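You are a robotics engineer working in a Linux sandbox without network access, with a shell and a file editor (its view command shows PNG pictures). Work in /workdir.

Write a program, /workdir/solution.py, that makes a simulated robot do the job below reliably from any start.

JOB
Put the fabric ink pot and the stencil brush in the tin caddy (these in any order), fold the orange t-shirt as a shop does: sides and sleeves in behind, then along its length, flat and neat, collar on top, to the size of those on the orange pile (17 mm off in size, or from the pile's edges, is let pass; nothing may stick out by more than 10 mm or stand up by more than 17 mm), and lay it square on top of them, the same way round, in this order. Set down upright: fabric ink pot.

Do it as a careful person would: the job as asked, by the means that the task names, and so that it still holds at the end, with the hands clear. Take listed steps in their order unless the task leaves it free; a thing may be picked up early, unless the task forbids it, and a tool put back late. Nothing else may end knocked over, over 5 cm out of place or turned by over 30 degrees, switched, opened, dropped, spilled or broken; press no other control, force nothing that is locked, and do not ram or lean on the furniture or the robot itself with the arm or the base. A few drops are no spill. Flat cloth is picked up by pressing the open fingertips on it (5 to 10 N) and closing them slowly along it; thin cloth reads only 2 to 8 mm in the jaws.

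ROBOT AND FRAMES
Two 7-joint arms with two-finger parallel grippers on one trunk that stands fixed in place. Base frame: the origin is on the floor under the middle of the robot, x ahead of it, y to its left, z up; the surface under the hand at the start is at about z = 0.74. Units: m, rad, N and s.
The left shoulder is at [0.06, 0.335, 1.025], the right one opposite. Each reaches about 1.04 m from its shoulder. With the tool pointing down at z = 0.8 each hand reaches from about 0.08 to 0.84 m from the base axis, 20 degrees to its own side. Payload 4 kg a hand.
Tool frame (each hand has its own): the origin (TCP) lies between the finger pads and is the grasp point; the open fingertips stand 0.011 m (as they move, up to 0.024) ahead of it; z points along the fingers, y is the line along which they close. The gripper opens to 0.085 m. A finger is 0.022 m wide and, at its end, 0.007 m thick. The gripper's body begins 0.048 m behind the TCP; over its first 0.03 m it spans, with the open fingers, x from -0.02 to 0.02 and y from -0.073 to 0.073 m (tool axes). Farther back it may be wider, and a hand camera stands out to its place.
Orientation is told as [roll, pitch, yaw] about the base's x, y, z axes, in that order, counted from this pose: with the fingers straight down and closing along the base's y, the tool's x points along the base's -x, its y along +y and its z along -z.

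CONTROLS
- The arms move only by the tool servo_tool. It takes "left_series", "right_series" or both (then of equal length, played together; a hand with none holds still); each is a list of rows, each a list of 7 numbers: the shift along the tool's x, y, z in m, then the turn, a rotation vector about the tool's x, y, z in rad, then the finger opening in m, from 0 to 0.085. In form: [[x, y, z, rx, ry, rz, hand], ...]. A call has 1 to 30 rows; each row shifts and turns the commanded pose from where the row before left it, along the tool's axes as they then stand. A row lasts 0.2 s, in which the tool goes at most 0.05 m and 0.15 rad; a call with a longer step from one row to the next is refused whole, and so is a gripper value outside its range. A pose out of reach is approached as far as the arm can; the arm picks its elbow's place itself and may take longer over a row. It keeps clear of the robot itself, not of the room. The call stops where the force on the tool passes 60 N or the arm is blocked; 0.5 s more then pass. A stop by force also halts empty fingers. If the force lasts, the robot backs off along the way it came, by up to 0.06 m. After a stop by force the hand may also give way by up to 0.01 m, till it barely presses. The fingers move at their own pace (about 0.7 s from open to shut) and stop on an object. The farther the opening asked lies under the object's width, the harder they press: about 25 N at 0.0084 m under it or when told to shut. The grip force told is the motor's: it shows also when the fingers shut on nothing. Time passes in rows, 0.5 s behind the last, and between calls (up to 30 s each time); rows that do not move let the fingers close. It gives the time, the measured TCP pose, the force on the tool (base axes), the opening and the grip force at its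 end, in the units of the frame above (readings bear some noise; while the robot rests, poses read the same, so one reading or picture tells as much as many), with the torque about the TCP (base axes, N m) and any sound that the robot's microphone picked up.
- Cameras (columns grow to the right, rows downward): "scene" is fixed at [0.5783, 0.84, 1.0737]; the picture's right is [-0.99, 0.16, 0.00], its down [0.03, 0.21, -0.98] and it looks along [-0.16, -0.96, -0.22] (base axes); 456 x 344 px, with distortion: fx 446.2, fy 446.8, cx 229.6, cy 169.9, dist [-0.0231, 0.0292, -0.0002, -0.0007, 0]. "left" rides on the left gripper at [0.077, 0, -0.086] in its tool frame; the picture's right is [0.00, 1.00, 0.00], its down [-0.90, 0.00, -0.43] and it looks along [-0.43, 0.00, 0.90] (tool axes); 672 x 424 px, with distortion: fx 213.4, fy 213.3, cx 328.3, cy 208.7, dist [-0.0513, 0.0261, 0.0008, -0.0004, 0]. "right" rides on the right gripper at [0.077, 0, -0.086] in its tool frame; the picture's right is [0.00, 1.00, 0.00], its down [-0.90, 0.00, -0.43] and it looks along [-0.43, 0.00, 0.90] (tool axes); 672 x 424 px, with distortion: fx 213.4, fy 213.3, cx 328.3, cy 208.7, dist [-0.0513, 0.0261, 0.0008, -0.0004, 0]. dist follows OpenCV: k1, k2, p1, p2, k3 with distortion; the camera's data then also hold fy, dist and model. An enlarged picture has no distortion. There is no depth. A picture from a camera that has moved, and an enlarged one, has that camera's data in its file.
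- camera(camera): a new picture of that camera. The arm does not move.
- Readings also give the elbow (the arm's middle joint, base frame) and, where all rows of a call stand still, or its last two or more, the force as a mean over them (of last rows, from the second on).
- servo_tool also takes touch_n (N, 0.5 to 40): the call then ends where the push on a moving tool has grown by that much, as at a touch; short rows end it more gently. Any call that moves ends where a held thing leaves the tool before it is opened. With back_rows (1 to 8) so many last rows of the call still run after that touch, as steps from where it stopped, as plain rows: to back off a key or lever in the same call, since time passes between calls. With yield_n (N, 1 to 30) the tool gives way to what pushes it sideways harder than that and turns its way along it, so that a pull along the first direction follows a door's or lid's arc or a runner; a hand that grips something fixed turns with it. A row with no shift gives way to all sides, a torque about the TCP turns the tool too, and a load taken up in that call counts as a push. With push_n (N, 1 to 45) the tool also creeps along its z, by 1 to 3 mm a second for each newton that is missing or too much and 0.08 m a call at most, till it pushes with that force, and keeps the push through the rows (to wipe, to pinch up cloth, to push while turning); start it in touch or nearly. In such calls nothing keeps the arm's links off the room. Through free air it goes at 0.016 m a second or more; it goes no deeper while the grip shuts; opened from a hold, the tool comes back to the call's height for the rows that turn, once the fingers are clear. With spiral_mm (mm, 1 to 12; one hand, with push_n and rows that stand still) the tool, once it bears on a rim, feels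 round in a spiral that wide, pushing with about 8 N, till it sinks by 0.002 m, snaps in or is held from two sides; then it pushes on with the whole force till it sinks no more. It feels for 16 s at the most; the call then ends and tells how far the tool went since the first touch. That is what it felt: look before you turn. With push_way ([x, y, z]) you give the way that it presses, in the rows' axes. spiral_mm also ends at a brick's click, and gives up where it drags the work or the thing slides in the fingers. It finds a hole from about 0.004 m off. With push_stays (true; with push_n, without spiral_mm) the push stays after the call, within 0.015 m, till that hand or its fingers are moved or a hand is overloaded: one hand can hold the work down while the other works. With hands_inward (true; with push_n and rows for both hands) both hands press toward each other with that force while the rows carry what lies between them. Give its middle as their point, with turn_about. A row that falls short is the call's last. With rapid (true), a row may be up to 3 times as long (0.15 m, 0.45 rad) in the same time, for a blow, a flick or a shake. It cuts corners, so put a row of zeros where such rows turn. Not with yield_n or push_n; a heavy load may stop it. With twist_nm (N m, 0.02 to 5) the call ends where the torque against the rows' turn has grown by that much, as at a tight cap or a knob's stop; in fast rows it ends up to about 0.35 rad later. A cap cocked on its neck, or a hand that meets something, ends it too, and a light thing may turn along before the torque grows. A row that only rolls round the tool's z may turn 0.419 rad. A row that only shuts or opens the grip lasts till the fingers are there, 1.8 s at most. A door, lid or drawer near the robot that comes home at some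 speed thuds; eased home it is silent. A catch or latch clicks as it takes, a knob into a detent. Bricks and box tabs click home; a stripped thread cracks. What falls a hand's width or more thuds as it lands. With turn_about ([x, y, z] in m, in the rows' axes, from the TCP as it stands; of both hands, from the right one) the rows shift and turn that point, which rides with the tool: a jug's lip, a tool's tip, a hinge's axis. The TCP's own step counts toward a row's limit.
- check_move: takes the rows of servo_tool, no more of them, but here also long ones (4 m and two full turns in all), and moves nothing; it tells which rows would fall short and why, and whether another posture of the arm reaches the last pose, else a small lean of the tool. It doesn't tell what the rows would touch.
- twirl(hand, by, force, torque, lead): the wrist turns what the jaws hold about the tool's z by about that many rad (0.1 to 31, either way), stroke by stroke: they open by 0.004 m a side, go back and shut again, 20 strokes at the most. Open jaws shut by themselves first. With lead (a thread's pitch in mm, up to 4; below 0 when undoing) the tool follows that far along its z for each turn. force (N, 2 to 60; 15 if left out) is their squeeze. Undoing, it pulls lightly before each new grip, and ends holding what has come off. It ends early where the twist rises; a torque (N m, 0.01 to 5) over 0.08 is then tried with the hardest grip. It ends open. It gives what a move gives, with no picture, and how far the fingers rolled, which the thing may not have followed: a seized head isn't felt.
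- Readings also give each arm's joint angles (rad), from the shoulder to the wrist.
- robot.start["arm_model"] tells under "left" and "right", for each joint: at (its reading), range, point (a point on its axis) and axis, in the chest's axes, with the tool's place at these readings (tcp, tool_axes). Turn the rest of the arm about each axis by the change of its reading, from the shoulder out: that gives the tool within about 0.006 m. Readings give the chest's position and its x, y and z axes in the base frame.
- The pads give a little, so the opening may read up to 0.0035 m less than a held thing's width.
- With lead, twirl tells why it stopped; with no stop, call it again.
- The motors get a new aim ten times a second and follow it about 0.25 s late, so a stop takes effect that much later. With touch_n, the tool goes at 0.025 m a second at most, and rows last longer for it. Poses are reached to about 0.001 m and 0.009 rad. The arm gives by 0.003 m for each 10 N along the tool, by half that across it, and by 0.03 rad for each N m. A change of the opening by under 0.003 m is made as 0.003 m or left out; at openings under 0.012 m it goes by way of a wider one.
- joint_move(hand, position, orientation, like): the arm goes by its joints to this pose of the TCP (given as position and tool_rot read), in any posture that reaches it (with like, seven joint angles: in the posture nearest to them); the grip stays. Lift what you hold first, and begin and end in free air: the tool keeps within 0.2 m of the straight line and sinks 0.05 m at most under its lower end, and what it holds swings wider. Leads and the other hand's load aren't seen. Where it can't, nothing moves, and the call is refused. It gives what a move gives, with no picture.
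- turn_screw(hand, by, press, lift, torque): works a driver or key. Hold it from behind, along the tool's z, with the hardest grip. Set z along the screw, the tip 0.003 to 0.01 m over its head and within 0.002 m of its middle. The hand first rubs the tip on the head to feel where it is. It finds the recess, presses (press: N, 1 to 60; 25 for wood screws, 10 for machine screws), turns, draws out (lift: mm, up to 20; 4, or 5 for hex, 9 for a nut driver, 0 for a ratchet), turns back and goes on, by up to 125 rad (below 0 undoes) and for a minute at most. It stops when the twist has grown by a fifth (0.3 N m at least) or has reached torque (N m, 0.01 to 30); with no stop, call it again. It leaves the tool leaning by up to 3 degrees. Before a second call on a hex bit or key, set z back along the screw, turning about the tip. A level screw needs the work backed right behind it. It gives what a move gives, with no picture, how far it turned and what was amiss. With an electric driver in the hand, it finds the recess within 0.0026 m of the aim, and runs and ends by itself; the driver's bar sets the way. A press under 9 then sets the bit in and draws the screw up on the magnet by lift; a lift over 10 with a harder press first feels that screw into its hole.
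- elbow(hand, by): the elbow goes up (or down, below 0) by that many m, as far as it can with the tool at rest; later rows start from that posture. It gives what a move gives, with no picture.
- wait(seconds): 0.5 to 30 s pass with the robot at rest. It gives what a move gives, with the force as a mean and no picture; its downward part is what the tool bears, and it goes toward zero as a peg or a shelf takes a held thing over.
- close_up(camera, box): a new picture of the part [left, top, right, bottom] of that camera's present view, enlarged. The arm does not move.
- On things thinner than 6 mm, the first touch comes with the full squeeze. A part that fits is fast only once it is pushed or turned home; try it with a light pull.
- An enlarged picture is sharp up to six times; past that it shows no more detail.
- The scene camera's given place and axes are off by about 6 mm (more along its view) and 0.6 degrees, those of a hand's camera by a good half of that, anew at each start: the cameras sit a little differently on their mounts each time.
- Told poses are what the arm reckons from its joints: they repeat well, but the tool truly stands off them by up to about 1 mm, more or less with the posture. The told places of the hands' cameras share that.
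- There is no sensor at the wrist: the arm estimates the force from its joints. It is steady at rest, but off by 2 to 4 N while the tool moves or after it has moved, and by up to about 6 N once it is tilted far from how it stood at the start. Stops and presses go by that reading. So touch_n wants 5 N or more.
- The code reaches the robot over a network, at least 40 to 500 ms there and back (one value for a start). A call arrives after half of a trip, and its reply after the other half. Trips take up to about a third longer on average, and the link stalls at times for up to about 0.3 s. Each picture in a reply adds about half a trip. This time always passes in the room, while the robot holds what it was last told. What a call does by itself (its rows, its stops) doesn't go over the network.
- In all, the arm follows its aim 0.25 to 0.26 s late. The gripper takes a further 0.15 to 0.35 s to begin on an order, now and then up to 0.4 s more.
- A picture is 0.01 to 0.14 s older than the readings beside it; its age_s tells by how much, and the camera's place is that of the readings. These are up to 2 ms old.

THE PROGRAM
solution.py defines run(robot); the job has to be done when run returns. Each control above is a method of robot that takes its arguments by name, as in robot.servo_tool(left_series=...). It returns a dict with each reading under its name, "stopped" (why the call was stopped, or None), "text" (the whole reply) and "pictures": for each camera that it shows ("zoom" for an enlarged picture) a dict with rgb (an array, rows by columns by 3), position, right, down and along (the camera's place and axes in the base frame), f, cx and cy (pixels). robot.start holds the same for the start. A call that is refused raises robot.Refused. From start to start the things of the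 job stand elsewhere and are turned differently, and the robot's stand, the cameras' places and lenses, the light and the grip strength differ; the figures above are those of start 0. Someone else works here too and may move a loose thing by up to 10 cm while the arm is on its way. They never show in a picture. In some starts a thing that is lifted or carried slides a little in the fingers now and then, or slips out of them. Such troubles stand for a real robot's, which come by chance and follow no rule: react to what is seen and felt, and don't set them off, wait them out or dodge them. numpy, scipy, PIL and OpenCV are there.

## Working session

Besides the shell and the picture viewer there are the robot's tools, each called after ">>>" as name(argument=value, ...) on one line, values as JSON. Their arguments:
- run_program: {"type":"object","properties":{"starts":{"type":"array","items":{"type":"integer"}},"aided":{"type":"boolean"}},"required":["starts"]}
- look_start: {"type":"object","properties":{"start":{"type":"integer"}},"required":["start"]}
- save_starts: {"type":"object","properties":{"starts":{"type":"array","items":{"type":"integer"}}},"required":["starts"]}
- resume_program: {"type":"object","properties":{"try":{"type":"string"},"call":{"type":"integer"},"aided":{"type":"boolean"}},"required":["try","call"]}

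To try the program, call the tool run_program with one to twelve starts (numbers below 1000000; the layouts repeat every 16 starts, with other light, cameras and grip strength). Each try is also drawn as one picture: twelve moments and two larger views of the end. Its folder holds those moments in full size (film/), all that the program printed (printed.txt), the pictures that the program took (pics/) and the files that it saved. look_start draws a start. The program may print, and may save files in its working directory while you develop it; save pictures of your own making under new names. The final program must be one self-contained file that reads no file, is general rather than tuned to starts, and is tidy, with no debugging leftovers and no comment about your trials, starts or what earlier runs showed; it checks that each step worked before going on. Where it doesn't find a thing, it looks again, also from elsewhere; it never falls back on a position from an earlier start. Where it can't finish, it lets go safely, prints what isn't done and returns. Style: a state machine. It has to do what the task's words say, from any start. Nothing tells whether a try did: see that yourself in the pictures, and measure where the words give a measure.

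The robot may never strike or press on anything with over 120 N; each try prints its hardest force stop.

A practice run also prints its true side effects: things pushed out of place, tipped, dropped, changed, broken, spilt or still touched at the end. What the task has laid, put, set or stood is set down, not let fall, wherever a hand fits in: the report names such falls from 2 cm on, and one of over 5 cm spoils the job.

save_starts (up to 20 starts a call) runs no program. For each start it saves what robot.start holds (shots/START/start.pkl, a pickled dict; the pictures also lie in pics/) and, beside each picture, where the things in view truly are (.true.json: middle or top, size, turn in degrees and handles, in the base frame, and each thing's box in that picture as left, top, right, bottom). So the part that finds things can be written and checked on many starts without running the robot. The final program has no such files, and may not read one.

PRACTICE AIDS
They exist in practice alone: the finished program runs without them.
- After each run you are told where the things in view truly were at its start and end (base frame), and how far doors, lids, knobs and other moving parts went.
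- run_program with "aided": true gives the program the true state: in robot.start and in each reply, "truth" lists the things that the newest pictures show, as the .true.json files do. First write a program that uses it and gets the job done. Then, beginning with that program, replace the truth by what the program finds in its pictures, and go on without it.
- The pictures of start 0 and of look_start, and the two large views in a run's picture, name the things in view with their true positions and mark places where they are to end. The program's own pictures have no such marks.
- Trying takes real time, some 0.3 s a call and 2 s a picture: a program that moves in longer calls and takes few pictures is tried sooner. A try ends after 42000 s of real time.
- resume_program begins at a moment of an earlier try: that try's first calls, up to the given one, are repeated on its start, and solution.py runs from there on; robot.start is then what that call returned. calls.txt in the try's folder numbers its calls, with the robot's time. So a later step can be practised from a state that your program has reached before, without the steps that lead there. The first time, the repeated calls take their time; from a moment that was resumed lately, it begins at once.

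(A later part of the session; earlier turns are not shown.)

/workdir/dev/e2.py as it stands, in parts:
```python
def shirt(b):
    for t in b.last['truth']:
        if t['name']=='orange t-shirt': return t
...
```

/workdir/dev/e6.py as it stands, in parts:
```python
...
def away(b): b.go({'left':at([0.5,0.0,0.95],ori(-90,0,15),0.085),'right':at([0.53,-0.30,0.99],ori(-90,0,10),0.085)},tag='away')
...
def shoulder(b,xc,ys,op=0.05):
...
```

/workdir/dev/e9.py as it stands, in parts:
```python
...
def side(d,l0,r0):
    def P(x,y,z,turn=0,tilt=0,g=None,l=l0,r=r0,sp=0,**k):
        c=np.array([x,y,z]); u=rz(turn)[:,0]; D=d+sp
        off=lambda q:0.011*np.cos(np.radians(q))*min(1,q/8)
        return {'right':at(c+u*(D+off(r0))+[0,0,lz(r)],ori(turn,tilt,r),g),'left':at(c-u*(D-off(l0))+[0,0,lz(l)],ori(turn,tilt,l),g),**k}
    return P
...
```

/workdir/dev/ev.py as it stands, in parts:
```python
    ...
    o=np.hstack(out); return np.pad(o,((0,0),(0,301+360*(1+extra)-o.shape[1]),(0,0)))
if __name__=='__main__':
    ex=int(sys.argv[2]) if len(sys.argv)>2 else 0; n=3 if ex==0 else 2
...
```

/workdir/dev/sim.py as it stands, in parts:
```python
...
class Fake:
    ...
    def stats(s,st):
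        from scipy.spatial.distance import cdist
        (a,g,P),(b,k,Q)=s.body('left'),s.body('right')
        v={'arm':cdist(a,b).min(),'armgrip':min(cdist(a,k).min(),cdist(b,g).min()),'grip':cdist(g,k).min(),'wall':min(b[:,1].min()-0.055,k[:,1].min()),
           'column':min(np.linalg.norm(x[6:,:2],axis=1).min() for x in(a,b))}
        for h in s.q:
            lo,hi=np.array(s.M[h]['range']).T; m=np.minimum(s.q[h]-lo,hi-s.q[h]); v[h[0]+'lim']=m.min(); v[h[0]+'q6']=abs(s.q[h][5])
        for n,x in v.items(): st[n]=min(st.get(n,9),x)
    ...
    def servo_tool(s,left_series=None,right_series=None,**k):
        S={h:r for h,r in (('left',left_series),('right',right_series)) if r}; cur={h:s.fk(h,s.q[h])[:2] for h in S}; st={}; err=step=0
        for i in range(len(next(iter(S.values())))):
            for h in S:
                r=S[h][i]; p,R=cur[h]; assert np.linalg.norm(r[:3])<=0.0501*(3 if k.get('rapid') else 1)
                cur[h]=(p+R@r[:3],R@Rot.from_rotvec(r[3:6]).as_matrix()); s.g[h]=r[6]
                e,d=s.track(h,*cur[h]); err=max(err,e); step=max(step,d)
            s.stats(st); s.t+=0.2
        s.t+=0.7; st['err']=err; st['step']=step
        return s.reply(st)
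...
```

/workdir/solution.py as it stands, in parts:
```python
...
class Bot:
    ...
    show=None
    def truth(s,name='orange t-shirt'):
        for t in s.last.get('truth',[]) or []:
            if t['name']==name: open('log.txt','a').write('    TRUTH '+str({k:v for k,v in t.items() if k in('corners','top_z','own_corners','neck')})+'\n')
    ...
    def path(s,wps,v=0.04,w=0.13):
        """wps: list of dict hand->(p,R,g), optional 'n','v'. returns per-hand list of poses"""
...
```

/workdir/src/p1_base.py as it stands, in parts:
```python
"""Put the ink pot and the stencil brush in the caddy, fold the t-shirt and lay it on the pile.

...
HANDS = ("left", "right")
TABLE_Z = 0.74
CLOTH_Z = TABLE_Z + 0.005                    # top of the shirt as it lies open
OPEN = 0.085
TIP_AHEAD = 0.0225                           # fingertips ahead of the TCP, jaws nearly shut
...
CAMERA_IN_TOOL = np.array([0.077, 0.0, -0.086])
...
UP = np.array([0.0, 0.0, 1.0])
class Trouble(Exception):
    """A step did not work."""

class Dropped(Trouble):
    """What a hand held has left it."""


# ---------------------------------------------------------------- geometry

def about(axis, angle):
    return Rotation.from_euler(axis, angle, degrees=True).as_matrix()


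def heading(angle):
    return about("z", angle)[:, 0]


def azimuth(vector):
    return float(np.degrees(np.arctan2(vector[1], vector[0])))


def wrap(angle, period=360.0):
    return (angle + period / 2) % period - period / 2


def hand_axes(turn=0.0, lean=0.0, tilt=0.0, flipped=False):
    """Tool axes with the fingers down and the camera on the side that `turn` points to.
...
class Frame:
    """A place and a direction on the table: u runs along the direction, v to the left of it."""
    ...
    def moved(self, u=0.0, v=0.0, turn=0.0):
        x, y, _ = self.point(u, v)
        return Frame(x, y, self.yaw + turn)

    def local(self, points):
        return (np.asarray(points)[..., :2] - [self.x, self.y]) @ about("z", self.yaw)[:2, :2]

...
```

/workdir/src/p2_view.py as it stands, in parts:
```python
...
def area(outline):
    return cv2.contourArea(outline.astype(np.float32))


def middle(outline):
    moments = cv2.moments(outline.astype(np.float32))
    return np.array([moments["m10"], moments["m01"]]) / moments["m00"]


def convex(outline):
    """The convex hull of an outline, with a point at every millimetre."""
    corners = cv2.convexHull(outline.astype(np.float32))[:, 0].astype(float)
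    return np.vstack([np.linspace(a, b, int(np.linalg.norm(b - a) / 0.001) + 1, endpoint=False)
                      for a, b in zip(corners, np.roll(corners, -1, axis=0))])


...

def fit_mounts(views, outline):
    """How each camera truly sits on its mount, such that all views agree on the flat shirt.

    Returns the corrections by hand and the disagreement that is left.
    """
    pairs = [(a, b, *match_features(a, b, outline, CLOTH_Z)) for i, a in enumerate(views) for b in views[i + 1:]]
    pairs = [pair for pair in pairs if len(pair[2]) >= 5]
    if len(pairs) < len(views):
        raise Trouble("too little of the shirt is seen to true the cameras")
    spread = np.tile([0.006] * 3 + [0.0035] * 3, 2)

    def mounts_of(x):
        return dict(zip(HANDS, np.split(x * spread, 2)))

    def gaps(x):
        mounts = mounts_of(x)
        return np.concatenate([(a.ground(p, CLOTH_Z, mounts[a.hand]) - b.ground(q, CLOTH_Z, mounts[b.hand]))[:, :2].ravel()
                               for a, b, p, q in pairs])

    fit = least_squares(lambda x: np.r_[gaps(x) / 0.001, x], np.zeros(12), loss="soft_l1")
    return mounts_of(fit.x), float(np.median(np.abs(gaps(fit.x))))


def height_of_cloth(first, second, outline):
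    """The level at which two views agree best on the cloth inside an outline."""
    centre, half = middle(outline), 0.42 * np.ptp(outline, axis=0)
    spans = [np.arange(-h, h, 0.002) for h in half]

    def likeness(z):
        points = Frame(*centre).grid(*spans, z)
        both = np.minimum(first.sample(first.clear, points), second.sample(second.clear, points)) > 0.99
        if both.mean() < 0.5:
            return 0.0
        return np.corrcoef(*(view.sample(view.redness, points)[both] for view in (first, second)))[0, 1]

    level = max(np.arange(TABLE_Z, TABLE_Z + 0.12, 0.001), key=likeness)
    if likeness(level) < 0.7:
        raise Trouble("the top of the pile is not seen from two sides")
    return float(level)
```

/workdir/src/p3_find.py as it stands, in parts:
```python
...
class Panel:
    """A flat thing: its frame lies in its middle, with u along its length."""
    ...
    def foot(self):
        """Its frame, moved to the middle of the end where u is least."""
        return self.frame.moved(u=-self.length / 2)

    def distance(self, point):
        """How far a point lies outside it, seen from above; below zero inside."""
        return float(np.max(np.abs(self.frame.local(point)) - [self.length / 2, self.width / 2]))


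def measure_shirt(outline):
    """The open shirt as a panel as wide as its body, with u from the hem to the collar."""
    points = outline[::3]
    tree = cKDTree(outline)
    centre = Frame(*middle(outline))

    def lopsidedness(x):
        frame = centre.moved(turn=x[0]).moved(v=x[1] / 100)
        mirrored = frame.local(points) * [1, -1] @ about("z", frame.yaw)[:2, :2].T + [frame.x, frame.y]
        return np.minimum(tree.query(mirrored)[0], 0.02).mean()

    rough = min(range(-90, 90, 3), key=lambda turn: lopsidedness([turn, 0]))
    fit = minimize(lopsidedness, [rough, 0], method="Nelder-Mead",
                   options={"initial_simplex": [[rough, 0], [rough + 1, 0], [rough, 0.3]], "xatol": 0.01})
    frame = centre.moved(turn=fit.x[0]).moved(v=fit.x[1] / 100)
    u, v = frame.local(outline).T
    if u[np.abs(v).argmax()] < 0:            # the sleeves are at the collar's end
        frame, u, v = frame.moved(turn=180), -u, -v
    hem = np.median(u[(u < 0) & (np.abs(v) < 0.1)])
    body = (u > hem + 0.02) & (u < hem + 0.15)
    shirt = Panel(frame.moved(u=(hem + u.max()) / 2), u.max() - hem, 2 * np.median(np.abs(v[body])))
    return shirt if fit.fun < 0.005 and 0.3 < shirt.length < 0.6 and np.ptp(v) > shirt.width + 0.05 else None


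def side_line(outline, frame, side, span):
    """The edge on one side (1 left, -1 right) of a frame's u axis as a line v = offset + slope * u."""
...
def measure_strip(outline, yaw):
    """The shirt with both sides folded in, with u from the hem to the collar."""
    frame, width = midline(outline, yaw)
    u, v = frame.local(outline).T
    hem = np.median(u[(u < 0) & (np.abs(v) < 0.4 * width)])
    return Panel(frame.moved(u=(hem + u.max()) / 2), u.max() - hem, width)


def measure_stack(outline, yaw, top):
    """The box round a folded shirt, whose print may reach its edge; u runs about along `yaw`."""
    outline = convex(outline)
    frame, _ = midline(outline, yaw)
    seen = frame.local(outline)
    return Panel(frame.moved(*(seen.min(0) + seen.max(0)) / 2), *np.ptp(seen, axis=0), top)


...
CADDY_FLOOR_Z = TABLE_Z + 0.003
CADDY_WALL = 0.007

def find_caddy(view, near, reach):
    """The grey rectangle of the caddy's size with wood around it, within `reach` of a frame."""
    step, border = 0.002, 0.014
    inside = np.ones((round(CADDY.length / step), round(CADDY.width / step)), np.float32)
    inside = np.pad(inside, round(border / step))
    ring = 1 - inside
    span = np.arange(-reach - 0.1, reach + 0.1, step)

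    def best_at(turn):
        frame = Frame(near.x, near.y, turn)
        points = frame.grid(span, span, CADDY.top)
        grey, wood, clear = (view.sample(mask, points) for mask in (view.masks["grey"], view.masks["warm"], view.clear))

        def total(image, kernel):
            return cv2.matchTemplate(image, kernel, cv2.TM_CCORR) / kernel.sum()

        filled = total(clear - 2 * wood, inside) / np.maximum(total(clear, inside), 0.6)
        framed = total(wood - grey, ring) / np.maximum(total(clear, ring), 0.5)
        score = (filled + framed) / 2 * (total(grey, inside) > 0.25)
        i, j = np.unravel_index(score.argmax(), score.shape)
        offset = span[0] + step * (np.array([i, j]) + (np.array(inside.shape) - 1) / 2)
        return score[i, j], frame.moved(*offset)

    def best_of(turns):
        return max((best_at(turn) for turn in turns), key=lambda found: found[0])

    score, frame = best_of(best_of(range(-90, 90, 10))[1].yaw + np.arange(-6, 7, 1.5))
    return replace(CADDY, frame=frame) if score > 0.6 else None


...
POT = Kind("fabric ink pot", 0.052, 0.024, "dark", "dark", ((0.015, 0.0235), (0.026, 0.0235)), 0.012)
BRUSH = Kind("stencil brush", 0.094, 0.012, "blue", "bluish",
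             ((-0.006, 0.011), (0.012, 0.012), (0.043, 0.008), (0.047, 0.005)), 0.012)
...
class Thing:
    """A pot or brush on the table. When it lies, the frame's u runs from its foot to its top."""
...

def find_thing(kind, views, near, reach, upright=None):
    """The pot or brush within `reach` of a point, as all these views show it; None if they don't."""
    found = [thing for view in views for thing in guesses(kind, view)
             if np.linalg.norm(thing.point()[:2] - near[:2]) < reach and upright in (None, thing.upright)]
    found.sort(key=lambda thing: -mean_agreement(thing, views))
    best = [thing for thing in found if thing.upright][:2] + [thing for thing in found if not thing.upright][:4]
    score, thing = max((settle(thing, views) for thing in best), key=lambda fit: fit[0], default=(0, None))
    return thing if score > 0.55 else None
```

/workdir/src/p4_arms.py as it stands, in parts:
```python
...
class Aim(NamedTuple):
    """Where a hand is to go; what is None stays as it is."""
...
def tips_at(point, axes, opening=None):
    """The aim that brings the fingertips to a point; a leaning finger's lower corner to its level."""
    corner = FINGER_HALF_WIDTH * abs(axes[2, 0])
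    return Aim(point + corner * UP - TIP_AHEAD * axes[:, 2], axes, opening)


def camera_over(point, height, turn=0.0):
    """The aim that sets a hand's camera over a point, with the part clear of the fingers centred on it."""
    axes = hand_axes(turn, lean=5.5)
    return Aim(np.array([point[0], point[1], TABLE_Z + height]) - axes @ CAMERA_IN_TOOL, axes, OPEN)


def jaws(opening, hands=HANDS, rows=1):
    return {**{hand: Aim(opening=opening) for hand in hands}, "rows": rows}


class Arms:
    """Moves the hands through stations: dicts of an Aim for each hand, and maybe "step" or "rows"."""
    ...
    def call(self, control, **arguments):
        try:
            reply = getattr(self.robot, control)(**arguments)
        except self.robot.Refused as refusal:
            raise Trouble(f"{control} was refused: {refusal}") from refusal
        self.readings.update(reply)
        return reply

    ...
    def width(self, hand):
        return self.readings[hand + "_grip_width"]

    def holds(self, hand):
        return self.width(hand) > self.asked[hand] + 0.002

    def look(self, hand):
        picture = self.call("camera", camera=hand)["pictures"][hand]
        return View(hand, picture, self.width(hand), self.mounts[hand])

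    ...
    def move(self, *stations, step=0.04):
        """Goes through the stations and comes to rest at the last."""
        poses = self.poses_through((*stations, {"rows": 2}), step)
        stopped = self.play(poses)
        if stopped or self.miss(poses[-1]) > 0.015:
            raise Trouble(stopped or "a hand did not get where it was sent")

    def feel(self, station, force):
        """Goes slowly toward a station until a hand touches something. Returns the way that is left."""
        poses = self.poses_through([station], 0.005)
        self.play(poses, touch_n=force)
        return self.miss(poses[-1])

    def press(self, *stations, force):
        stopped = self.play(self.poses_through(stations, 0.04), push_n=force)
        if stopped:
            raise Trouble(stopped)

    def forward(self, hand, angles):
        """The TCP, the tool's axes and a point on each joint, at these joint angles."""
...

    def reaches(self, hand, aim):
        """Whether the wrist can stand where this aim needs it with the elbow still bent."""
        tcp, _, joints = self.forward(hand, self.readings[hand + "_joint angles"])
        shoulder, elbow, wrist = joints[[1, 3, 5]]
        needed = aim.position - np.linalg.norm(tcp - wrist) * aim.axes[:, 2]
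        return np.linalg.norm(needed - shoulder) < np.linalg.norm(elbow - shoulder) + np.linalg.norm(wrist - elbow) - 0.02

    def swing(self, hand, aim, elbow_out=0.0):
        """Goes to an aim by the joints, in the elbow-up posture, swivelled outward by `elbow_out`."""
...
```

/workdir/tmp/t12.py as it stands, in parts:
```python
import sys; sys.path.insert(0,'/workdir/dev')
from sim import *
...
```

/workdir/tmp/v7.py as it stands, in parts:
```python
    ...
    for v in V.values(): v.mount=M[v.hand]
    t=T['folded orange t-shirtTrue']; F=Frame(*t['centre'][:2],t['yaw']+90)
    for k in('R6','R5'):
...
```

```bash
cd /workdir && python3 - <<'E'
s=open('src/p4_arms.py').read()
a=s.index("def camera_over"); b=s.index("def jaws")
s=s[:a]+'''def camera_over(point, height, turn=0.0, lean=5.5):
    """The aim that centres the part of a hand's picture that is clear of the fingers on a point.

    With the usual lean the camera then stands right over the point; with more it stands back.
    """
    axes = hand_axes(turn, lean)
    back = height * (np.tan(np.radians(19.5 + lean)) - np.tan(np.radians(30.5 - lean))) / 2
    camera = np.array([point[0], point[1], TABLE_Z + height]) - back * heading(turn)
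    return Aim(camera - axes @ CAMERA_IN_TOOL, axes, OPEN)


'''+s[b:]
open('src/p4_arms.py','w').write(s)
E
cat > src/p5_job.py <<'E'

# ---------------------------------------------------------------- the job

OUTLOOKS = (                     # where the two cameras look to take in the whole table
    {"left": (0.655, 0.22), "right": (0.655, -0.17)},
    {"left": (0.61, 0.32), "right": (0.70, -0.08)},
    {"left": (0.70, 0.12), "right": (0.61, -0.28)},
)
WIDE = {"height": 0.55, "lean": 20.0}
RESTS = {"left": Aim(np.array([0.42, 0.42, TABLE_Z + 0.3]), hand_axes(), OPEN),
         "right": Aim(np.array([0.52, -0.38, TABLE_Z + 0.38]), hand_axes(), OPEN)}

TRIES_PER_THING = 8
LOW_CARRY = 0.02                 # how high things are carried over the table
HIGH_CARRY = 0.044               # and over the caddy's rim
PILE_NAP = 0.01                  # a folded shirt bears this much above the level of its print

SIDE_PINCH = 0.04                # jaw opening that gathers the shirt's front and back
SIDE_PINCH_READS = 0.0026        # what the jaws read at least when they have both
MIDDLE_PINCH = 0.06              # the same for these and the folded-in sides under them
MIDDLE_PINCH_READS = 0.0048
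HEM_INSET = 0.025                # from the hem to the one pinch of a side fold
COLLAR_INSET = 0.04              # from the collar's tips to the other
BEND_TAKES = 0.017               # of the shirt's length, where it is folded across


class Grip(NamedTuple):
    """How a hand takes a pot or brush; it leans about the line along which its jaws close."""
    hand: str
    turn: float
    lean: float

    def aim(self, thing, back=0.0, lift=0.0, opening=None):
        axes = hand_axes(self.turn, self.lean)
        point = thing.point(thing.kind.hold)
        if not thing.upright:
            point = tips_at(np.r_[point[:2], TABLE_Z + 0.003], axes).position
        return {self.hand: Aim(point + lift * UP - back * axes[:, 2], axes, opening)}

    def carried(self, thing, place):
        """The grip and the thing, once the thing is at a frame's place and the hand turned as the frame."""
        frame = replace(place, yaw=thing.frame.yaw + place.yaw - self.turn)
        return self._replace(turn=place.yaw), replace(thing, frame=frame)


def side_hold(frame, half, u, v, z, turn, tilt=0.0, leans=(0.0, 0.0), opening=None, **more):
    """Both hands on a line along the shirt, `half` from its middle, the left at the collar's end."""
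    yaw = frame.yaw + turn
    centre, along = frame.point(u, v, TABLE_Z + z), half * heading(yaw)
    return {"left": tips_at(centre + along, hand_axes(yaw, leans[0], tilt, flipped=True), opening),
            "right": tips_at(centre - along, hand_axes(yaw, leans[1], tilt), opening), **more}


def middle_hold(frame, z, tilt=0.0, squeeze=0.0, leans=(40.0, 12.0), opening=None, **more):
    """Both hands on a line across the shirt (the frame's v); `squeeze`, 0 to 1, brings them together.

    Both lean to the left, the left one more, to clear each other and what stands right of the pile.
    """
    spread = {"left": 0.0476 - 0.022 * squeeze, "right": 0.022 * squeeze - 0.06}
    rise = {"left": 0.002 * squeeze, "right": 0.0}
    return {**{hand: tips_at(frame.point(v=spread[hand], z=z + rise[hand]), hand_axes(frame.yaw - 90, lean, tilt), opening)
               for hand, lean in zip(HANDS, leans)}, **more}


class Job:
    """Each state is a method that does one step, checks it and returns the next state."""

    def __init__(self, robot):
        self.arms = Arms(robot)
        self.to_fetch = [POT, BRUSH]
        self.to_do = ["fold the t-shirt", "lay it square on the pile"]
        self.tries = 0
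        self.shirt_at = self.shirt = self.pile = self.caddy = None
        self.thing = self.grip = self.floor = None
        self.laid_at = self.fold_line = self.crease = self.target = None

    def run(self):
        state = self.survey
        while state:
            try:
                state = state()
            except Trouble as trouble:
                state = self.recover(state, trouble)
        left = [f"put the {kind.name} in the caddy" for kind in self.to_fetch] + self.to_do
        print("Not done: " + "; ".join(left) + "." if left else "The job is done.")

    def recover(self, state, trouble):
        """Lets go safely. A pot or brush is then looked for anew; other trouble ends the job."""
        print(f"{state.__name__}: {trouble}")
        try:
            self.let_go()
        except Trouble as further:
            print(f"let_go: {further}")
            return None
        return self.locate if self.pile and self.to_fetch and self.tries < TRIES_PER_THING else None

    def let_go(self):
        """Lowers what is held until it is borne, opens, and lifts the hands that are low."""
        arms = self.arms
        arms.call("wait", seconds=1.0)
        holding = [hand for hand in HANDS if arms.holds(hand)]
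        if holding:
            drop = min(arms.aim(hand).position[2] for hand in holding) - TABLE_Z - TIP_AHEAD
            arms.feel({hand: Aim(arms.aim(hand).position - drop * UP) for hand in holding}, force=7)
        low = [hand for hand in HANDS if arms.aim(hand).position[2] < TABLE_Z + 0.14]
        if low or holding:
            self.open_and_withdraw(set(low + holding))

    def open_and_withdraw(self, hands):
        arms = self.arms
        arms.move({hand: Aim(opening=min(OPEN, max(arms.asked[hand], arms.width(hand) + 0.012))) for hand in hands})
        arms.move({hand: Aim(arms.aim(hand).position - 0.11 * arms.aim(hand).axes[:, 2]) for hand in hands}, step=0.025)

    # -- looking

    def outlook(self, places):
        self.arms.move({hand: camera_over(place, **WIDE) for hand, place in places.items()})
        return [self.arms.look(hand) for hand in HANDS]

    def cloth_from_above(self, point, z=CLOTH_Z, **camera):
        """The outline of the cloth at a point; if it is not all seen, it is looked at from elsewhere."""
        for shift in (0.0, 0.025, -0.025):
            self.arms.move({"right": camera_over(point[:2] + [shift, -abs(shift)], **camera)})
            outline = self.arms.look("right").cloth_at(point, z)
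            if outline is not None:
                return outline
        raise Trouble("the cloth is not wholly in view")

    def survey(self):
        """Finds the shirt, the pile and the caddy, and trues the cameras on the shirt."""
        arms = self.arms
        for hand in reversed(HANDS):
            arms.swing(hand, camera_over(OUTLOOKS[0][hand], **WIDE), elbow_out=8)
        for places in OUTLOOKS:
            views = self.outlook(places)
            patches = [convex(outline) for outline, _ in views[1].cloth_outlines(CLOTH_Z) if area(outline) > 0.015]
            self.caddy = find_caddy(views[1], Frame(*places["right"]), 0.35)
            if len(patches) >= 2 and self.caddy:
                break
        else:
            raise Trouble("the t-shirt, the pile and the caddy are not all found")
        self.shirt_at, pile_at = middle(patches[0]), middle(patches[1])

        arms.move({"left": RESTS["left"], "right": camera_over(self.shirt_at - [0.11, 0.05], 0.34, turn=-80)})
        views.append(arms.look("right"))
        arms.move(*({"right": camera_over(self.shirt_at - [0.08, 0], 0.34, turn)} for turn in (0, 90)))
        views.append(arms.look("right"))
        arms.mounts, disagreement = fit_mounts(views, patches[0])
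        if disagreement > 0.0015:
            raise Trouble("the cameras' pictures do not agree")

        arms.move({"right": camera_over(pile_at + [0, 0.16], 0.38)})
        aside = arms.look("right")
        arms.move({"right": camera_over(pile_at, 0.38)})
        level = height_of_cloth(arms.look("right"), aside, patches[1])
        outline = self.cloth_from_above(pile_at, level - 0.004, height=0.38)
        self.pile = measure_stack(outline, 0.0, level + PILE_NAP)
        return self.locate

    # -- the pot and the brush

    def in_caddy(self, thing):
        return self.caddy.distance(thing.point()) < -CADDY_WALL - 0.008 and (thing.upright or thing.kind is not POT)

    def locate(self):
        kind = self.to_fetch[0]
        self.tries += 1
        for places in OUTLOOKS:
            self.thing = find_thing(kind, self.outlook(places), self.shirt_at, 0.55)
            if self.thing:
                return self.next_thing if self.in_caddy(self.thing) else self.approach
        raise Trouble(f"the {kind.name} is not found")

    def choose_grip(self):
        """The right hand, which reaches the caddy, if it reaches the thing too; else the left."""
        thing = self.thing
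        if thing.kind is POT and not thing.upright:
            raise Trouble("the pot lies on its side")
        for hand in reversed(HANDS):
            facing = azimuth(thing.point() - self.arms.shoulder(hand))
            if not thing.upright:
                choices = [(wrap(thing.frame.yaw - facing, 180) + facing, 15)]
            elif self.pile.distance(thing.point()) < 0.1:
                choices = [(self.pile.frame.yaw + 90, 15)]
            else:
                choices = [(facing, lean) for lean in (15, 30, 40)]
            for grip in (Grip(hand, *choice) for choice in choices):
                if all(self.arms.reaches(hand, grip.aim(thing, back, lift)[hand]) for back, lift in ((0.12, 0), (0, 0.03))):
                    return grip
        raise Trouble(f"the {thing.kind.name} is out of reach")

    def approach(self):
        """Comes near in two steps and looks at each, as the thing may have been moved."""
        arms, kind = self.arms, self.thing.kind
        for _ in range(4):
            self.grip = self.choose_grip()
            idle = next(hand for hand in HANDS if hand != self.grip.hand)
            arms.move({idle: RESTS[idle]})
            for back in (0.12, 0.06):
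                arms.move(self.grip.aim(self.thing, back, opening=2 * kind.radius + 0.027))
                seen = find_thing(kind, [arms.look(self.grip.hand)], self.thing.point(), 0.13, self.thing.upright)
                if seen is None:
                    raise Trouble(f"the {kind.name} is not where it was")
                shift = np.linalg.norm(seen.point(kind.hold) - self.thing.point(kind.hold))
                turn = 0.0 if seen.upright else wrap(seen.frame.yaw - self.thing.frame.yaw, 180)
                self.thing, self.grip = seen, self.grip._replace(turn=self.grip.turn + turn)
                if shift > 0.02 or abs(turn) > 20:
                    break
            else:
                return self.take
            arms.move({self.grip.hand: Aim(arms.aim(self.grip.hand).position + (0.14 - back) * UP)})
        raise Trouble(f"the {kind.name} does not stay in one place")

    def take(self):
        arms, hand, kind = self.arms, self.grip.hand, self.thing.kind
        arms.move(self.grip.aim(self.thing, back=0.055))
        if arms.feel(self.grip.aim(self.thing), force=10) > 0.008:
            raise Trouble(f"something is in the way at the {kind.name}")
        arms.move({**self.grip.aim(self.thing)}, jaws(2 * kind.radius - 0.012, [hand], rows=3))
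        if abs(arms.width(hand) - 2 * kind.radius) > 0.007:
            raise Trouble(f"the jaws have not closed on the {kind.name}")
        return self.carry_to_caddy if hand == "right" else self.carry_across

    def carry(self, place, *lifts):
        """Takes the thing straight to a place, low unless the pile or the caddy is in the way."""
        way = np.linspace(self.thing.point(), place.point(), 20)
        room = min(panel.distance(point) for panel in (self.pile, self.caddy) for point in way)
        lift = LOW_CARRY if room > self.thing.kind.radius + 0.008 else HIGH_CARRY
        start = self.grip.aim(self.thing, lift=lift)
        self.grip, self.thing = self.grip.carried(self.thing, place)
        self.arms.move(start, *(self.grip.aim(self.thing, lift=height) for height in (lift, *lifts)), step=0.03)
        if not self.arms.holds(self.grip.hand):
            raise Trouble(f"the {self.thing.kind.name} has slipped from the hand")

    def carry_across(self):
        """Brings the thing to the bare table beside the pile, where the right hand reaches it."""
        self.carry(self.pile.frame.moved(-0.02, self.pile.width / 2 + 0.049, turn=-25))
        self.floor = TABLE_Z
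        return self.set_down

    def carry_to_caddy(self):
        beside = self.pile.frame.local(self.caddy.frame.point())[0] - 0.055, self.pile.width / 2 + 0.06
        self.carry(self.pile.frame.moved(*beside), HIGH_CARRY)
        self.caddy = find_caddy(self.arms.look("right"), self.caddy.frame, 0.11) or self.caddy
        if self.thing.kind is POT:
            place = self.caddy.frame.moved(0.018, -0.034)
        elif self.thing.upright:
            place = self.caddy.frame.moved(0.022, 0.036)
        else:
            place = self.caddy.frame.moved(0.0, 0.031, turn=38)
        self.carry(place)
        self.floor = CADDY_FLOOR_Z
        return self.set_down

    def set_down(self):
        """Lowers the thing until it is borne and lets go of it; not if it is borne too high up."""
        below = self.grip.aim(self.thing, lift=self.floor - TABLE_Z - 0.005)
        if all(self.arms.feel(below, force) > 0.02 for force in (6, 9)):
            if self.floor == TABLE_Z:
                raise Trouble("something is in the way on the table")
            return self.carry_across
        self.open_and_withdraw([self.grip.hand])
        return self.check_caddy if self.floor > TABLE_Z else self.locate

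    def check_caddy(self):
        self.arms.move({"right": camera_over(self.caddy.frame.point(), 0.3)})
        view = self.arms.look("right")
        seen = find_thing(self.thing.kind, [view], self.thing.point(), 0.04, self.thing.upright)
        return self.next_thing if seen and self.in_caddy(seen) else self.locate

    def next_thing(self):
        self.to_fetch.pop(0)
        self.tries = 0
        return self.locate if self.to_fetch else self.pinch_first_side

    # -- the shirt

    def pinch(self, hold, height, opening, reads, force):
        """Presses the open fingertips on the cloth and shuts them, again where they catch too little.

        `hold` gives the station of both hands for a height over the table.
        """
        arms, hands = self.arms, HANDS
        for wider in (0.0, 0.006, 0.012):
            def only(z, **more):
                return {**{hand: hold(z)[hand]._replace(opening=opening + wider) for hand in hands}, **more}

            arms.move(only(height + 0.04), only(height, step=0.02))
            arms.press(jaws(opening + wider, hands, rows=2), jaws(0.0, hands, rows=3), force=force)
            hands = [hand for hand in hands if arms.width(hand) < reads]
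            if not hands:
                return
            arms.move(jaws(opening, hands))
        raise Trouble("the fingers do not catch all the layers of the cloth")

    def check_held(self):
        if not all(self.arms.holds(hand) for hand in HANDS):
            raise Trouble("the cloth has slipped from a hand")

    def side_hold(self, frame, *station, **more):
        return side_hold(frame, (self.shirt.length - HEM_INSET - COLLAR_INSET) / 2, *station, **more)

    def pinch_first_side(self):
        """Pinches the line of the left fold at the hem and at the shoulder."""
        self.arms.move({"left": RESTS["left"]})
        self.shirt = measure_shirt(self.cloth_from_above(self.shirt_at, **WIDE))
        if self.shirt is None or abs(wrap(self.shirt.frame.yaw - self.pile.frame.yaw)) > 30:
            raise Trouble("the t-shirt does not lie open with its collar away from the robot")
        self.fold_line = self.shirt.frame.moved((HEM_INSET - COLLAR_INSET) / 2, self.pile.width / 2 + 0.001)

        def hold(z):
            return self.side_hold(self.fold_line, 0, 0, z, 0, leans=(25, 10))

        self.arms.swing("right", hold(0.11)["right"], elbow_out=5)
        self.arms.swing("left", hold(0.11)["left"], elbow_out=30)
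        self.pinch(hold, 0.007, SIDE_PINCH, SIDE_PINCH_READS, force=7)
        return self.fold_first_side

    def fold_first_side(self):
        """Hangs the shirt from that line, turns it crosswise and lays it face up on its folded-in side."""
        hem = self.shirt.foot

        def hold(u, v, z, turn=90, tilt=-10, leans=(10, 0), **more):
            return self.side_hold(hem, u, v, z, turn, tilt, leans, **more)

        self.arms.move(hold(0.205, 0.035, 0.14, 12, 0, (25, 10)), hold(0.195, 0.02, 0.2, 28, -6, (22, 10)),
                       hold(0.185, 0.005, 0.26, 45, -12, (20, 10)), hold(0.185, 0.0, 0.31, 60, -21, (18, 8)),
                       hold(0.185, -0.005, 0.36, 75, -30, (15, 5)), hold(0.265, -0.01, 0.375, tilt=-40),
                       hold(0.375, -0.01, 0.36, tilt=-40), step=0.03)
        self.check_held()
        self.arms.move(hold(0.355, -0.01, 0.345, tilt=-40), hold(0.065, -0.01, 0.055, tilt=-18), hold(0.025, -0.01, 0.017), step=0.028)
        self.arms.move(jaws(0.022), hold(0.015, -0.01, 0.07, step=0.02), hold(0.08, 0.03, 0.2, tilt=0),
                       {"left": hold(0.08, 0.16, 0.26, tilt=0, opening=OPEN)["left"]})
        self.laid_at = hem.moved(0.11, -0.01, turn=90)
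        return self.pinch_second_side

    def pinch_second_side(self):
        """Pinches the line that lies the pile's width beyond the first fold."""
        outline = self.cloth_from_above(self.laid_at.point(v=-0.06), height=0.47, lean=12)
        offset, slope = side_line(outline, self.laid_at, 1, (-0.18, 0.16))
        edge = self.laid_at.moved(v=offset, turn=np.degrees(slope))
        u, v = edge.local(outline).T
        hem = np.median(u[(u < -0.1) & (v < -0.02) & (v > -self.pile.width)])
        if abs(slope) > 0.1 or v.max() > 0.02 or abs(u.max() - hem - self.shirt.length) > 0.03:
            raise Trouble("the first side is not folded in neatly")
        self.fold_line = edge.moved(hem + (self.shirt.length + HEM_INSET - COLLAR_INSET) / 2, -self.pile.width + 0.001)

        def hold(z):
            return self.side_hold(self.fold_line, 0, 0, z, 0)

        self.arms.move({"right": hold(0.2)["right"]}, hold(0.12))
        self.pinch(hold, 0.007, SIDE_PINCH, SIDE_PINCH_READS, force=7)
        return self.fold_second_side

    def fold_second_side(self):
        """Lifts that line until the side hangs free, and lays it back with the side drawn under."""
        def hold(v, z, tilt=0, u=0, **more):
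            return self.side_hold(self.fold_line, u, v, z, 0, tilt, **more)

        self.arms.move(hold(0.05, 0.11), hold(0.13, 0.16), hold(0.18, 0.165), hold(0.165, 0.15),
                       hold(0.04, 0.045, 10), hold(0.005, 0.017, 12), step=0.023)
        self.check_held()
        self.arms.move(jaws(0.022), hold(-0.005, 0.07, 12, step=0.02), hold(0.09, 0.2, u=0.04),
                       {"left": hold(0.11, 0.26, u=0.17, opening=OPEN)["left"]})
        self.laid_at = self.fold_line.moved(v=self.pile.width / 2)
        return self.pinch_middle

    def pinch_middle(self):
        """Pinches all the layers of the strip on the line where it is to be folded across."""
        arms = self.arms
        strip = measure_strip(self.cloth_from_above(self.laid_at.point(), CLOTH_Z + 0.005, height=0.34), self.laid_at.yaw)
        if abs(strip.width - self.pile.width) > 0.02 or abs(strip.length - self.shirt.length) > 0.03:
            raise Trouble("the sides are not folded in neatly")
        self.crease = strip.foot.moved(u=self.shirt.length - self.pile.length - BEND_TAKES)

        def hold(z):
            return middle_hold(self.crease, TABLE_Z + z)

        left = arms.aim("left")
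        arms.move({"left": Aim(axes=about("z", 90) @ left.axes), "right": Aim(self.crease.point(-0.14, -0.06, TABLE_Z + 0.22))})
        for hand, aside, elbow_out in (("left", 0.14, 25), ("right", -0.14, 15)):
            aim = hold(0.14)[hand]
            arms.swing(hand, aim._replace(position=aim.position + aside * heading(self.crease.yaw)), elbow_out)
        arms.move({**jaws(MIDDLE_PINCH, rows=4)}, hold(0.11))
        self.pinch(hold, 0.011, MIDDLE_PINCH, MIDDLE_PINCH_READS, force=8)
        return self.hang_over_pile

    def hang_over_pile(self):
        """Lifts the strip, so that its halves hang back to back, and turns it collar side away."""
        start, end = self.crease, self.pile.frame.moved(u=0.12)
        turn = wrap(end.yaw - start.yaw)
        stations = []
        for x_share, y_share, turned, height, tilt, squeeze in (
                (0.0, 0.0, 0.06, 0.12, 0, 0.2), (0.0, 0.0, 0.22, 0.18, 2, 0.6), (0.0, 0.03, 0.4, 0.235, 5, 1.0),
                (0.08, 0.05, 0.61, 0.27, 10, 1.0), (0.2, 0.21, 0.82, 0.29, 15, 1.0), (0.52, 0.56, 1.0, 0.295, 22, 1.0)):
            frame = Frame(start.x + x_share * (end.x - start.x), start.y + y_share * (end.y - start.y), start.yaw + turned * turn)
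            leans = (40 + 8 * min(1.0, 1.5 * squeeze), 12 - 9 * squeeze)
            stations.append(middle_hold(frame, TABLE_Z + height, tilt, squeeze, leans))
        self.target = self.pile.frame
        self.arms.move(*stations, self.over_pile(0.12, 0.248, 32, 1.0, (48, 3)))
        self.check_held()
        return self.lay_on_pile

    def over_pile(self, u, height, tilt, squeeze=0.0, leans=(43, 12), **more):
        return middle_hold(self.target.moved(u=u), self.pile.top + height, tilt, squeeze, leans, **more)

    def lay_on_pile(self):
        """Lets the open end down at the pile's far end and draws the fold to its near end."""
        fold = 0.0165 - self.pile.length / 2
        self.arms.move(self.over_pile(0.12, 0.218, 32, 1.0, (48, 3)), self.over_pile(0.064, 0.163, 24, 0.8, (46, 5)),
                       self.over_pile(fold + 0.025, 0.043, 17, 0.1), self.over_pile(fold, 0.02, 15), step=0.028)
        self.check_held()
        return self.release

    def release(self):
        """Lets go, and pats down the fold where it was pinched."""
        fold = 0.0165 - self.pile.length / 2

        def pat(height, **more):
            return self.over_pile(fold + 0.008, height, 10, -0.55, (48, 21), opening=0.02, **more)

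        self.arms.move(jaws(0.03), self.over_pile(fold - 0.023, 0.073, 15, step=0.02), pat(0.073), pat(0.023, step=0.02))
        self.arms.press(jaws(0.02, rows=2), force=10)
        self.arms.move(pat(0.08))
        self.to_do.remove("fold the t-shirt")
        return self.inspect

    def inspect(self):
        """With the hands clear, measures the folded shirt against the pile under it."""
        self.arms.move({"left": tips_at(self.pile.frame.point(-0.04, 0.45, TABLE_Z + 0.22), hand_axes(-90, 25), OPEN),
                        "right": camera_over(self.pile.frame.point(), 0.36, turn=-90)})
        outline = self.cloth_from_above(self.pile.frame.point(), self.pile.top + 0.012, height=0.41)
        if max(self.pile.distance(point) for point in convex(outline)) > 0.017:
            raise Trouble("the t-shirt stands out over the pile")
        self.to_do.remove("lay it square on the pile")
        return None


def run(robot):
    Job(robot).run()
E
python3 - <<'E'
s=open('/workdir/src/p4_arms.py').read()
s=s.replace('''    def reaches(self''','''    def shoulder(self, hand):
        return self.forward(hand, self.readings[hand + "_joint angles"])[2][1]

    def reaches(self''')
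open('/workdir/src/p4_arms.py','w').write(s)
s=open('/workdir/src/p1_base.py').read()
s=s.replace('''

class Dropped(Trouble):
    """What a hand held has left it."""
''','')
open('/workdir/src/p1_base.py','w').write(s)
E
cat > build.sh <<'E'
#!/bin/sh
# build.sh [dev]: solution.py from src/ (with the logging hook if "dev")
cd /workdir; cat src/p1_base.py src/p2_view.py src/p3_find.py src/p4_arms.py src/p5_job.py > tmp/final.py
if [ "$1" = dev ]; then cat tmp/final.py dev/hook.py $2 > solution.py; else cp tmp/final.py solution.py; fi
E
chmod +x build.sh
cat > dev/offline.py <<'E'
# kinematic dry run of the final program with stubbed perception: python3 dev/offline.py 0 5 13 ...
import sys,json; sys.path.insert(0,'/workdir/dev')
from sim import *
def dry(n,verbose=1,patch=None,extra=''):
    G={'__name__':'__main__'}; exec(open('/workdir/tmp/final.py').read()+extra,G); Frame,Panel,Thing=G['Frame'],G['Panel'],G['Thing']
    T={t['name']+str(t['centre'][2]>0.76 if 'fold' in t['name'] else ''):t for c in('scene','left','right') for t in json.load(open(f'/workdir/shots/{n}/pics/000_{c}.true.json'))['things'] if 'centre' in t}
    px,py,_=T['folded orange t-shirtTrue']['centre']; sx,sy,_=T['orange t-shirt']['centre']; ox,oy=sx-0.646,sy+0.005
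    f=Fake(n,verbose); f.wall=-0.51+oy; job=G['Job'](f); A=job.arms
    rect=lambda x0,x1,y0,y1: G['convex'](np.array([[x0,y0],[x1,y0],[x1,y1],[x0,y1]]))
    things={K:Thing(K,Frame(*T[K.name]['centre'][:2],T[K.name]['yaw']),T[K.name]['tilt']<45) for K in(G['POT'],G['BRUSH'])}
    if patch: patch(G,things)
    class V:
        def cloth_outlines(s,z): return [(rect(0.415+ox,0.86+ox,-0.2+oy,0.19+oy),1),(rect(px-.11,px+.11,py-.0925,py+.0925),1)]
        def cloth_at(s,p,z):
            if p[1]<py+0.1: return s.cloth_outlines(z)[1][0]
            return rect(0.427+ox,(0.68 if f.tag=='pinch_second_side' else 0.612)+ox,-0.23+oy,0.215+oy)
    A.look=lambda h: V()
    G['find_caddy']=lambda *a: G['replace'](G['CADDY'],frame=Frame(0.735+ox,-0.365+oy)); G['fit_mounts']=lambda *a:({},0); G['height_of_cloth']=lambda *a:0.772
    G['measure_shirt']=lambda o: Panel(Frame(0.6375+ox,-0.005+oy),0.445,0.33)
    G['find_thing']=lambda K,*a: things[K]
    A.width=lambda h: A.asked[h]+(0.011 if A.asked[h]>0 and job.grip and f.tag in('take','carry_across','carry_to_caddy','set_down') else 0.006 if A.asked[h]==0 else 0)
    st=job.survey; seq=[]
    while st:
        f.tag=st.__name__
        if f.tag=='set_down': things[job.thing.kind]=job.thing
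        if f.tag=='take': seq.append(f'{job.grip.hand[0]}{job.grip.turn:.0f}/{job.grip.lean}')
        try: st=st()
        except G['Trouble'] as e: print('TROUBLE',f.tag,e); break
    print('layout',n,'t=%.0f'%f.t,seq)
if __name__=='__main__':
    for n in sys.argv[1:]: dry(int(n))
E
sed -i "s/'wall':min(b\[:,1\].min()-0.055,k\[:,1\].min()),/'wall':min(b[:,1].min()-0.055,k[:,1].min())-(getattr(s,'wall',-0.51)+0.51),/" dev/sim.py
sed -i "s/assert np.linalg.norm(r\[:3\])<=0.0501\*(3 if k.get('rapid') else 1)/assert np.linalg.norm(r[:3])<=0.05*(3 if k.get('rapid') else 1) and np.linalg.norm(r[3:6])<=0.15/" dev/sim.py
./build.sh; python3 dev/offline.py 0 5 13 8 2>&1 | cut -c1-170
```

```text
  survey         t=22 column=0.144 | l [ 0.7  0.3  1.3  1.7 -0.3  1.3  0.6] r [ 1.2  0.9  1.3  1.  -0.8  1.7 -1.6]
  approach       t=39 step=0.361 | l [ 0.7  0.3  1.3  1.7 -0.3  1.3  0.6] r [ 1.6 -0.   1.   1.5  0.2  1.4 -0.6]
  approach       t=43 step=0.312 | l [ 0.7  0.3  1.3  1.7 -0.3  1.3  0.6] r [ 0.5  0.6  0.8  1.8 -0.8  1.1  2.2]
  locate         t=69 column=0.146 step=0.306 | l [ 1.9  0.3  2.1  1.6 -0.3  1.4  0.1] r [ 1.8  0.5  2.   1.5 -0.5  1.5  0.1]
  approach       t=71 column=0.146 | l [ 1.9 -0.3  1.9  1.7  0.3  1.3 -0.1] r [ 1.8  0.5  2.   1.5 -0.5  1.5  0.1]
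  approach       t=75 column=0.108 | l [ 1.9 -0.3  1.9  1.7  0.3  1.3 -0.1] r [ 1.2  1.1  1.   0.8 -1.   1.3  0.4]
  pinch_first_si t=103 column=0.079 | l [ 1.9 -0.3  1.9  1.7  0.3  1.3 -0.1] r [ 1.7  0.6  1.8  1.2 -0.6  1.6 -0.2]
  pinch_first_si t=109 column=0.079 | l [ 1.9 -0.3  1.9  1.7  0.3  1.3 -0.1] r [ 0.8  0.7 -0.1  1.5  0.3  0.9 -1.1]
  pinch_first_si t=118 arm=0.117 | l [ 0.2  1.1 -0.6  0.8  0.8  1.   2.4] r [ 0.8  0.7 -0.1  1.5  0.3  0.9 -1.1]
  pinch_middle   t=178 armgrip=0.084 | l [ 0.5  0.8 -0.8  2.   1.6  1.1 -2.3] r [ 0.4  0.8 -0.4  1.4  0.5  0.9 -0.9]
  pinch_middle   t=180 armgrip=0.084 | l [ 0.6  1.  -0.7  2.   1.8  1.1 -2.5] r [ 0.4  0.9 -0.3  1.5  0.6  0.7 -1. ]
  pinch_middle   t=182 armgrip=0.084 | l [ 0.6  1.  -0.7  2.   1.8  1.1 -2.5] r [ 0.4  0.9 -0.3  1.5  0.6  0.7 -1. ]
  hang_over_pile t=188 grip=0.016 step=0.508 | l [ 0.4  1.2 -1.4  0.9  1.2  0.7  0.6] r [-0.2  0.3 -0.1  1.6  0.   0.6 -1.5]
  lay_on_pile    t=192 grip=0.016 rq6=0.136 | l [ 0.4  1.2 -1.   1.5  1.8  0.4 -0.6] r [ 0.2  0.4  0.3  2.3  0.4  0.1 -1.9]
  release        t=194 rq6=0.136 | l [ 0.3  1.2 -1.   1.6  1.8  0.3 -0.6] r [ 0.4  0.5  0.4  2.2  0.5  0.3 -2.1]
layout 0 t=204 ['r90/15', 'r51/15']
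  approach       t=39 step=0.306 | l [ 0.7  0.3  1.3  1.7 -0.3  1.3  0.6] r [ 1.4 -0.   0.9  1.5  0.2  1.4 -0.6]
  approach       t=43 step=0.309 | l [ 0.7  0.3  1.3  1.7 -0.3  1.3  0.6] r [ 0.4  0.6  0.8  1.8 -0.7  1.1  2.3]
  locate         t=68 column=0.140 | l [ 1.4 -0.1  0.9  1.6  0.3  1.4 -0.5] r [ 1.8  0.5  2.   1.5 -0.5  1.5  0.1]
  approach       t=71 column=0.140 step=0.314 | l [ 0.7  0.3  1.3  1.7 -0.3  1.3  0.6] r [ 1.8  0.5  2.   1.5 -0.5  1.5  0.1]
  approach       t=74 column=0.111 | l [ 0.7  0.3  1.3  1.7 -0.3  1.3  0.6] r [ 1.3  1.   1.1  1.2 -0.9  1.2  0.5]
  pinch_first_si t=101 column=0.084 | l [ 0.7  0.3  1.3  1.7 -0.3  1.3  0.6] r [ 1.8  0.6  1.9  1.4 -0.6  1.6 -0.1]
  pinch_first_si t=109 column=0.084 | l [ 0.7  0.3  1.3  1.7 -0.3  1.3  0.6] r [ 0.8  0.6 -0.1  1.6  0.3  0.8 -1. ]
  pinch_first_si t=115 arm=0.154 | l [ 0.3  1.2 -0.5  0.6  0.8  1.1  2.4] r [ 0.8  0.6 -0.1  1.6  0.3  0.8 -1. ]
  fold_first_sid t=130 rq6=0.145 | l [ 0.5  0.7 -0.3  1.9  0.7  0.6  0.2] r [ 0.1  0.6 -0.1  2.2  0.6  0.2  0.8]
  pinch_middle   t=175 armgrip=0.084 | l [ 0.6  0.8 -0.8  1.8  1.5  1.1 -2.2] r [ 0.3  0.7 -0.4  1.5  0.5  0.9 -0.9]
  pinch_middle   t=177 armgrip=0.084 | l [ 0.7  1.  -0.7  1.8  1.7  1.1 -2.4] r [ 0.3  0.8 -0.3  1.6  0.6  0.6 -1. ]
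  pinch_middle   t=178 armgrip=0.084 | l [ 0.7  1.  -0.7  1.8  1.7  1.1 -2.4] r [ 0.3  0.8 -0.3  1.6  0.6  0.6 -1. ]
  hang_over_pile t=184 grip=0.016 step=0.354 | l [ 0.5  1.2 -1.4  0.6  1.2  0.8  0.7] r [-0.3  0.3 -0.1  1.6 -0.1  0.7 -1.3]
  lay_on_pile    t=188 grip=0.016 rq6=0.119 | l [ 0.5  1.2 -0.9  1.4  1.6  0.4 -0.5] r [-0.   0.4  0.3  2.3  0.2  0.1 -1.6]
  release        t=191 rq6=0.119 | l [ 0.4  1.2 -1.   1.4  1.6  0.3 -0.4] r [ 0.2  0.5  0.5  2.2  0.4  0.3 -1.9]
layout 5 t=201 ['r90/15', 'r47/15']
  survey         t=26 step=0.312 | l [ 0.7  0.3  1.3  1.7 -0.3  1.3  0.6] r [ 1.   1.   1.2  0.8 -0.8  1.7 -1.6]
  approach       t=44 step=0.342 | l [ 0.7  0.3  1.3  1.7 -0.3  1.3  0.6] r [ 1.8 -0.1  1.2  1.5  0.2  1.4 -0.6]
  approach       t=48 step=0.362 | l [ 0.7  0.3  1.3  1.7 -0.3  1.3  0.6] r [ 0.4  0.7  0.7  1.5 -0.8  1.2  2.1]
  locate         t=100 column=0.138 step=0.301 | l [ 2.2  0.2  2.1  1.6 -0.1  1.3 -0.1] r [ 1.9  0.3  1.9  1.5 -0.3  1.4 -0.1]
  pinch_first_si t=146 arm=0.058 | l [ 0.3  1.3 -0.5  0.3  0.7  1.2  2.7] r [ 0.8  0.8 -0.1  1.3  0.2  1.  -1. ]
  pinch_first_si t=148 arm=0.134 | l [ 0.3  1.4 -0.5  0.5  0.7  1.   2.6] r [ 0.8  0.9 -0.1  1.4  0.3  0.7 -1. ]
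  pinch_first_si t=150 arm=0.143 | l [ 0.3  1.4 -0.5  0.5  0.7  1.   2.6] r [ 0.8  0.9 -0.1  1.4  0.3  0.7 -1. ]
  fold_first_sid t=156 arm=0.150 llim=0.000 err=0.031 | l [ 0.3  0.8 -0.2  0.7  0.6  1.1  1. ] r [ 0.1  0.7 -0.4  0.9  0.5  1.   1.1]
  pinch_middle   t=206 armgrip=0.084 | l [ 0.4  0.8 -0.8  1.9  1.6  1.1 -2.2] r [ 0.4  0.8 -0.3  1.2  0.4  1.  -0.8]
  pinch_middle   t=208 armgrip=0.084 | l [ 0.5  1.  -0.7  1.9  1.8  1.1 -2.4] r [ 0.4  1.  -0.3  1.3  0.5  0.8 -0.9]
  pinch_middle   t=210 armgrip=0.084 | l [ 0.5  1.  -0.7  1.9  1.8  1.1 -2.4] r [ 0.4  1.  -0.3  1.3  0.5  0.8 -0.9]
  hang_over_pile t=215 grip=0.016 step=0.418 | l [ 0.4  1.3 -1.4  0.6  1.2  0.8  0.9] r [-0.1  0.4 -0.   1.5  0.   0.7 -1.5]
  lay_on_pile    t=219 grip=0.016 | l [ 0.4  1.2 -1.   1.4  1.6  0.4 -0.3] r [ 0.1  0.5  0.3  2.2  0.3  0.2 -1.8]
layout 13 t=232 ['r90/15', 'l-17/15', 'r-25/15']
  survey         t=11 wall=-0.504 | l [ 0.2  0.3 -0.4  1.4  0.1  1.5  2.5] r [ 1.9 -0.1  1.3  1.5  0.3  1.4 -0.6]
  survey         t=26 column=0.144 | l [ 0.7  0.3  1.3  1.7 -0.3  1.3  0.6] r [ 1.2  0.9  1.3  1.  -0.8  1.7 -1.6]
  approach       t=43 step=0.367 | l [ 0.7  0.3  1.3  1.7 -0.3  1.3  0.6] r [ 1.5 -0.   1.   1.5  0.2  1.4 -0.6]
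  approach       t=47 step=0.301 | l [ 0.7  0.3  1.3  1.7 -0.3  1.3  0.6] r [ 0.5  0.6  0.8  1.7 -0.8  1.1  2.1]
  locate         t=73 step=0.316 | l [ 1.9  0.3  2.1  1.6 -0.3  1.4  0.1] r [ 1.8  0.4  2.   1.5 -0.4  1.5  0.1]
  approach       t=78 step=0.453 | l [ 0.4  0.6  0.8  1.7 -0.9  1.   1.6] r [ 0.6  0.5  1.3  1.2 -0.5  1.7  0.6]
  carry_across   t=91 column=0.140 | l [ 1.3  1.2  1.   1.1 -0.9  1.  -0. ] r [ 0.6  0.5  1.3  1.2 -0.5  1.7  0.6]
  set_down       t=92 column=0.140 | l [ 1.3  1.2  0.9  1.2 -0.9  1.   0. ] r [ 0.6  0.5  1.3  1.2 -0.5  1.7  0.6]
  set_down       t=94 column=0.141 | l [ 1.3  1.2  0.9  1.2 -0.9  1.   0. ] r [ 0.6  0.5  1.3  1.2 -0.5  1.7  0.6]
  set_down       t=96 column=0.118 | l [ 1.4  1.   1.   1.2 -0.8  1.1 -0. ] r [ 0.6  0.5  1.3  1.2 -0.5  1.7  0.6]
  locate         t=100 column=0.090 | l [ 2.   0.3  2.1  1.6 -0.2  1.4  0. ] r [ 1.9  0.3  1.9  1.5 -0.3  1.4 -0. ]
  approach       t=105 column=0.135 | l [ 2.  -0.3  2.1  1.7  0.2  1.3  0. ] r [ 1.3  0.7  1.3  2.  -0.8  0.8 -0.1]
  pinch_first_si t=146 arm=0.110 | l [ 0.2  1.1 -0.6  0.8  0.8  1.   2.4] r [ 0.8  0.7 -0.1  1.5  0.3  0.9 -1.1]
  pinch_middle   t=206 armgrip=0.084 | l [ 0.5  0.8 -0.8  2.   1.6  1.1 -2.3] r [ 0.4  0.8 -0.4  1.4  0.5  0.9 -0.9]
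  pinch_middle   t=208 armgrip=0.084 | l [ 0.6  1.  -0.7  2.   1.8  1.1 -2.5] r [ 0.4  0.9 -0.3  1.5  0.6  0.7 -1. ]
  pinch_middle   t=209 armgrip=0.084 | l [ 0.6  1.  -0.7  2.   1.8  1.1 -2.5] r [ 0.4  0.9 -0.3  1.5  0.6  0.7 -1. ]
  hang_over_pile t=215 grip=0.016 step=0.508 | l [ 0.4  1.2 -1.4  0.9  1.3  0.7  0.6] r [-0.2  0.3 -0.   1.6  0.   0.6 -1.5]
  lay_on_pile    t=219 grip=0.016 rq6=0.125 | l [ 0.4  1.2 -1.   1.6  1.9  0.4 -0.7] r [ 0.2  0.4  0.3  2.3  0.4  0.1 -1.9]
  release        t=222 rq6=0.125 | l [ 0.3  1.2 -1.   1.6  1.9  0.3 -0.6] r [ 0.4  0.5  0.4  2.2  0.5  0.3 -2.1]
layout 8 t=231 ['r90/15', 'l-43/15', 'r-25/15']
```

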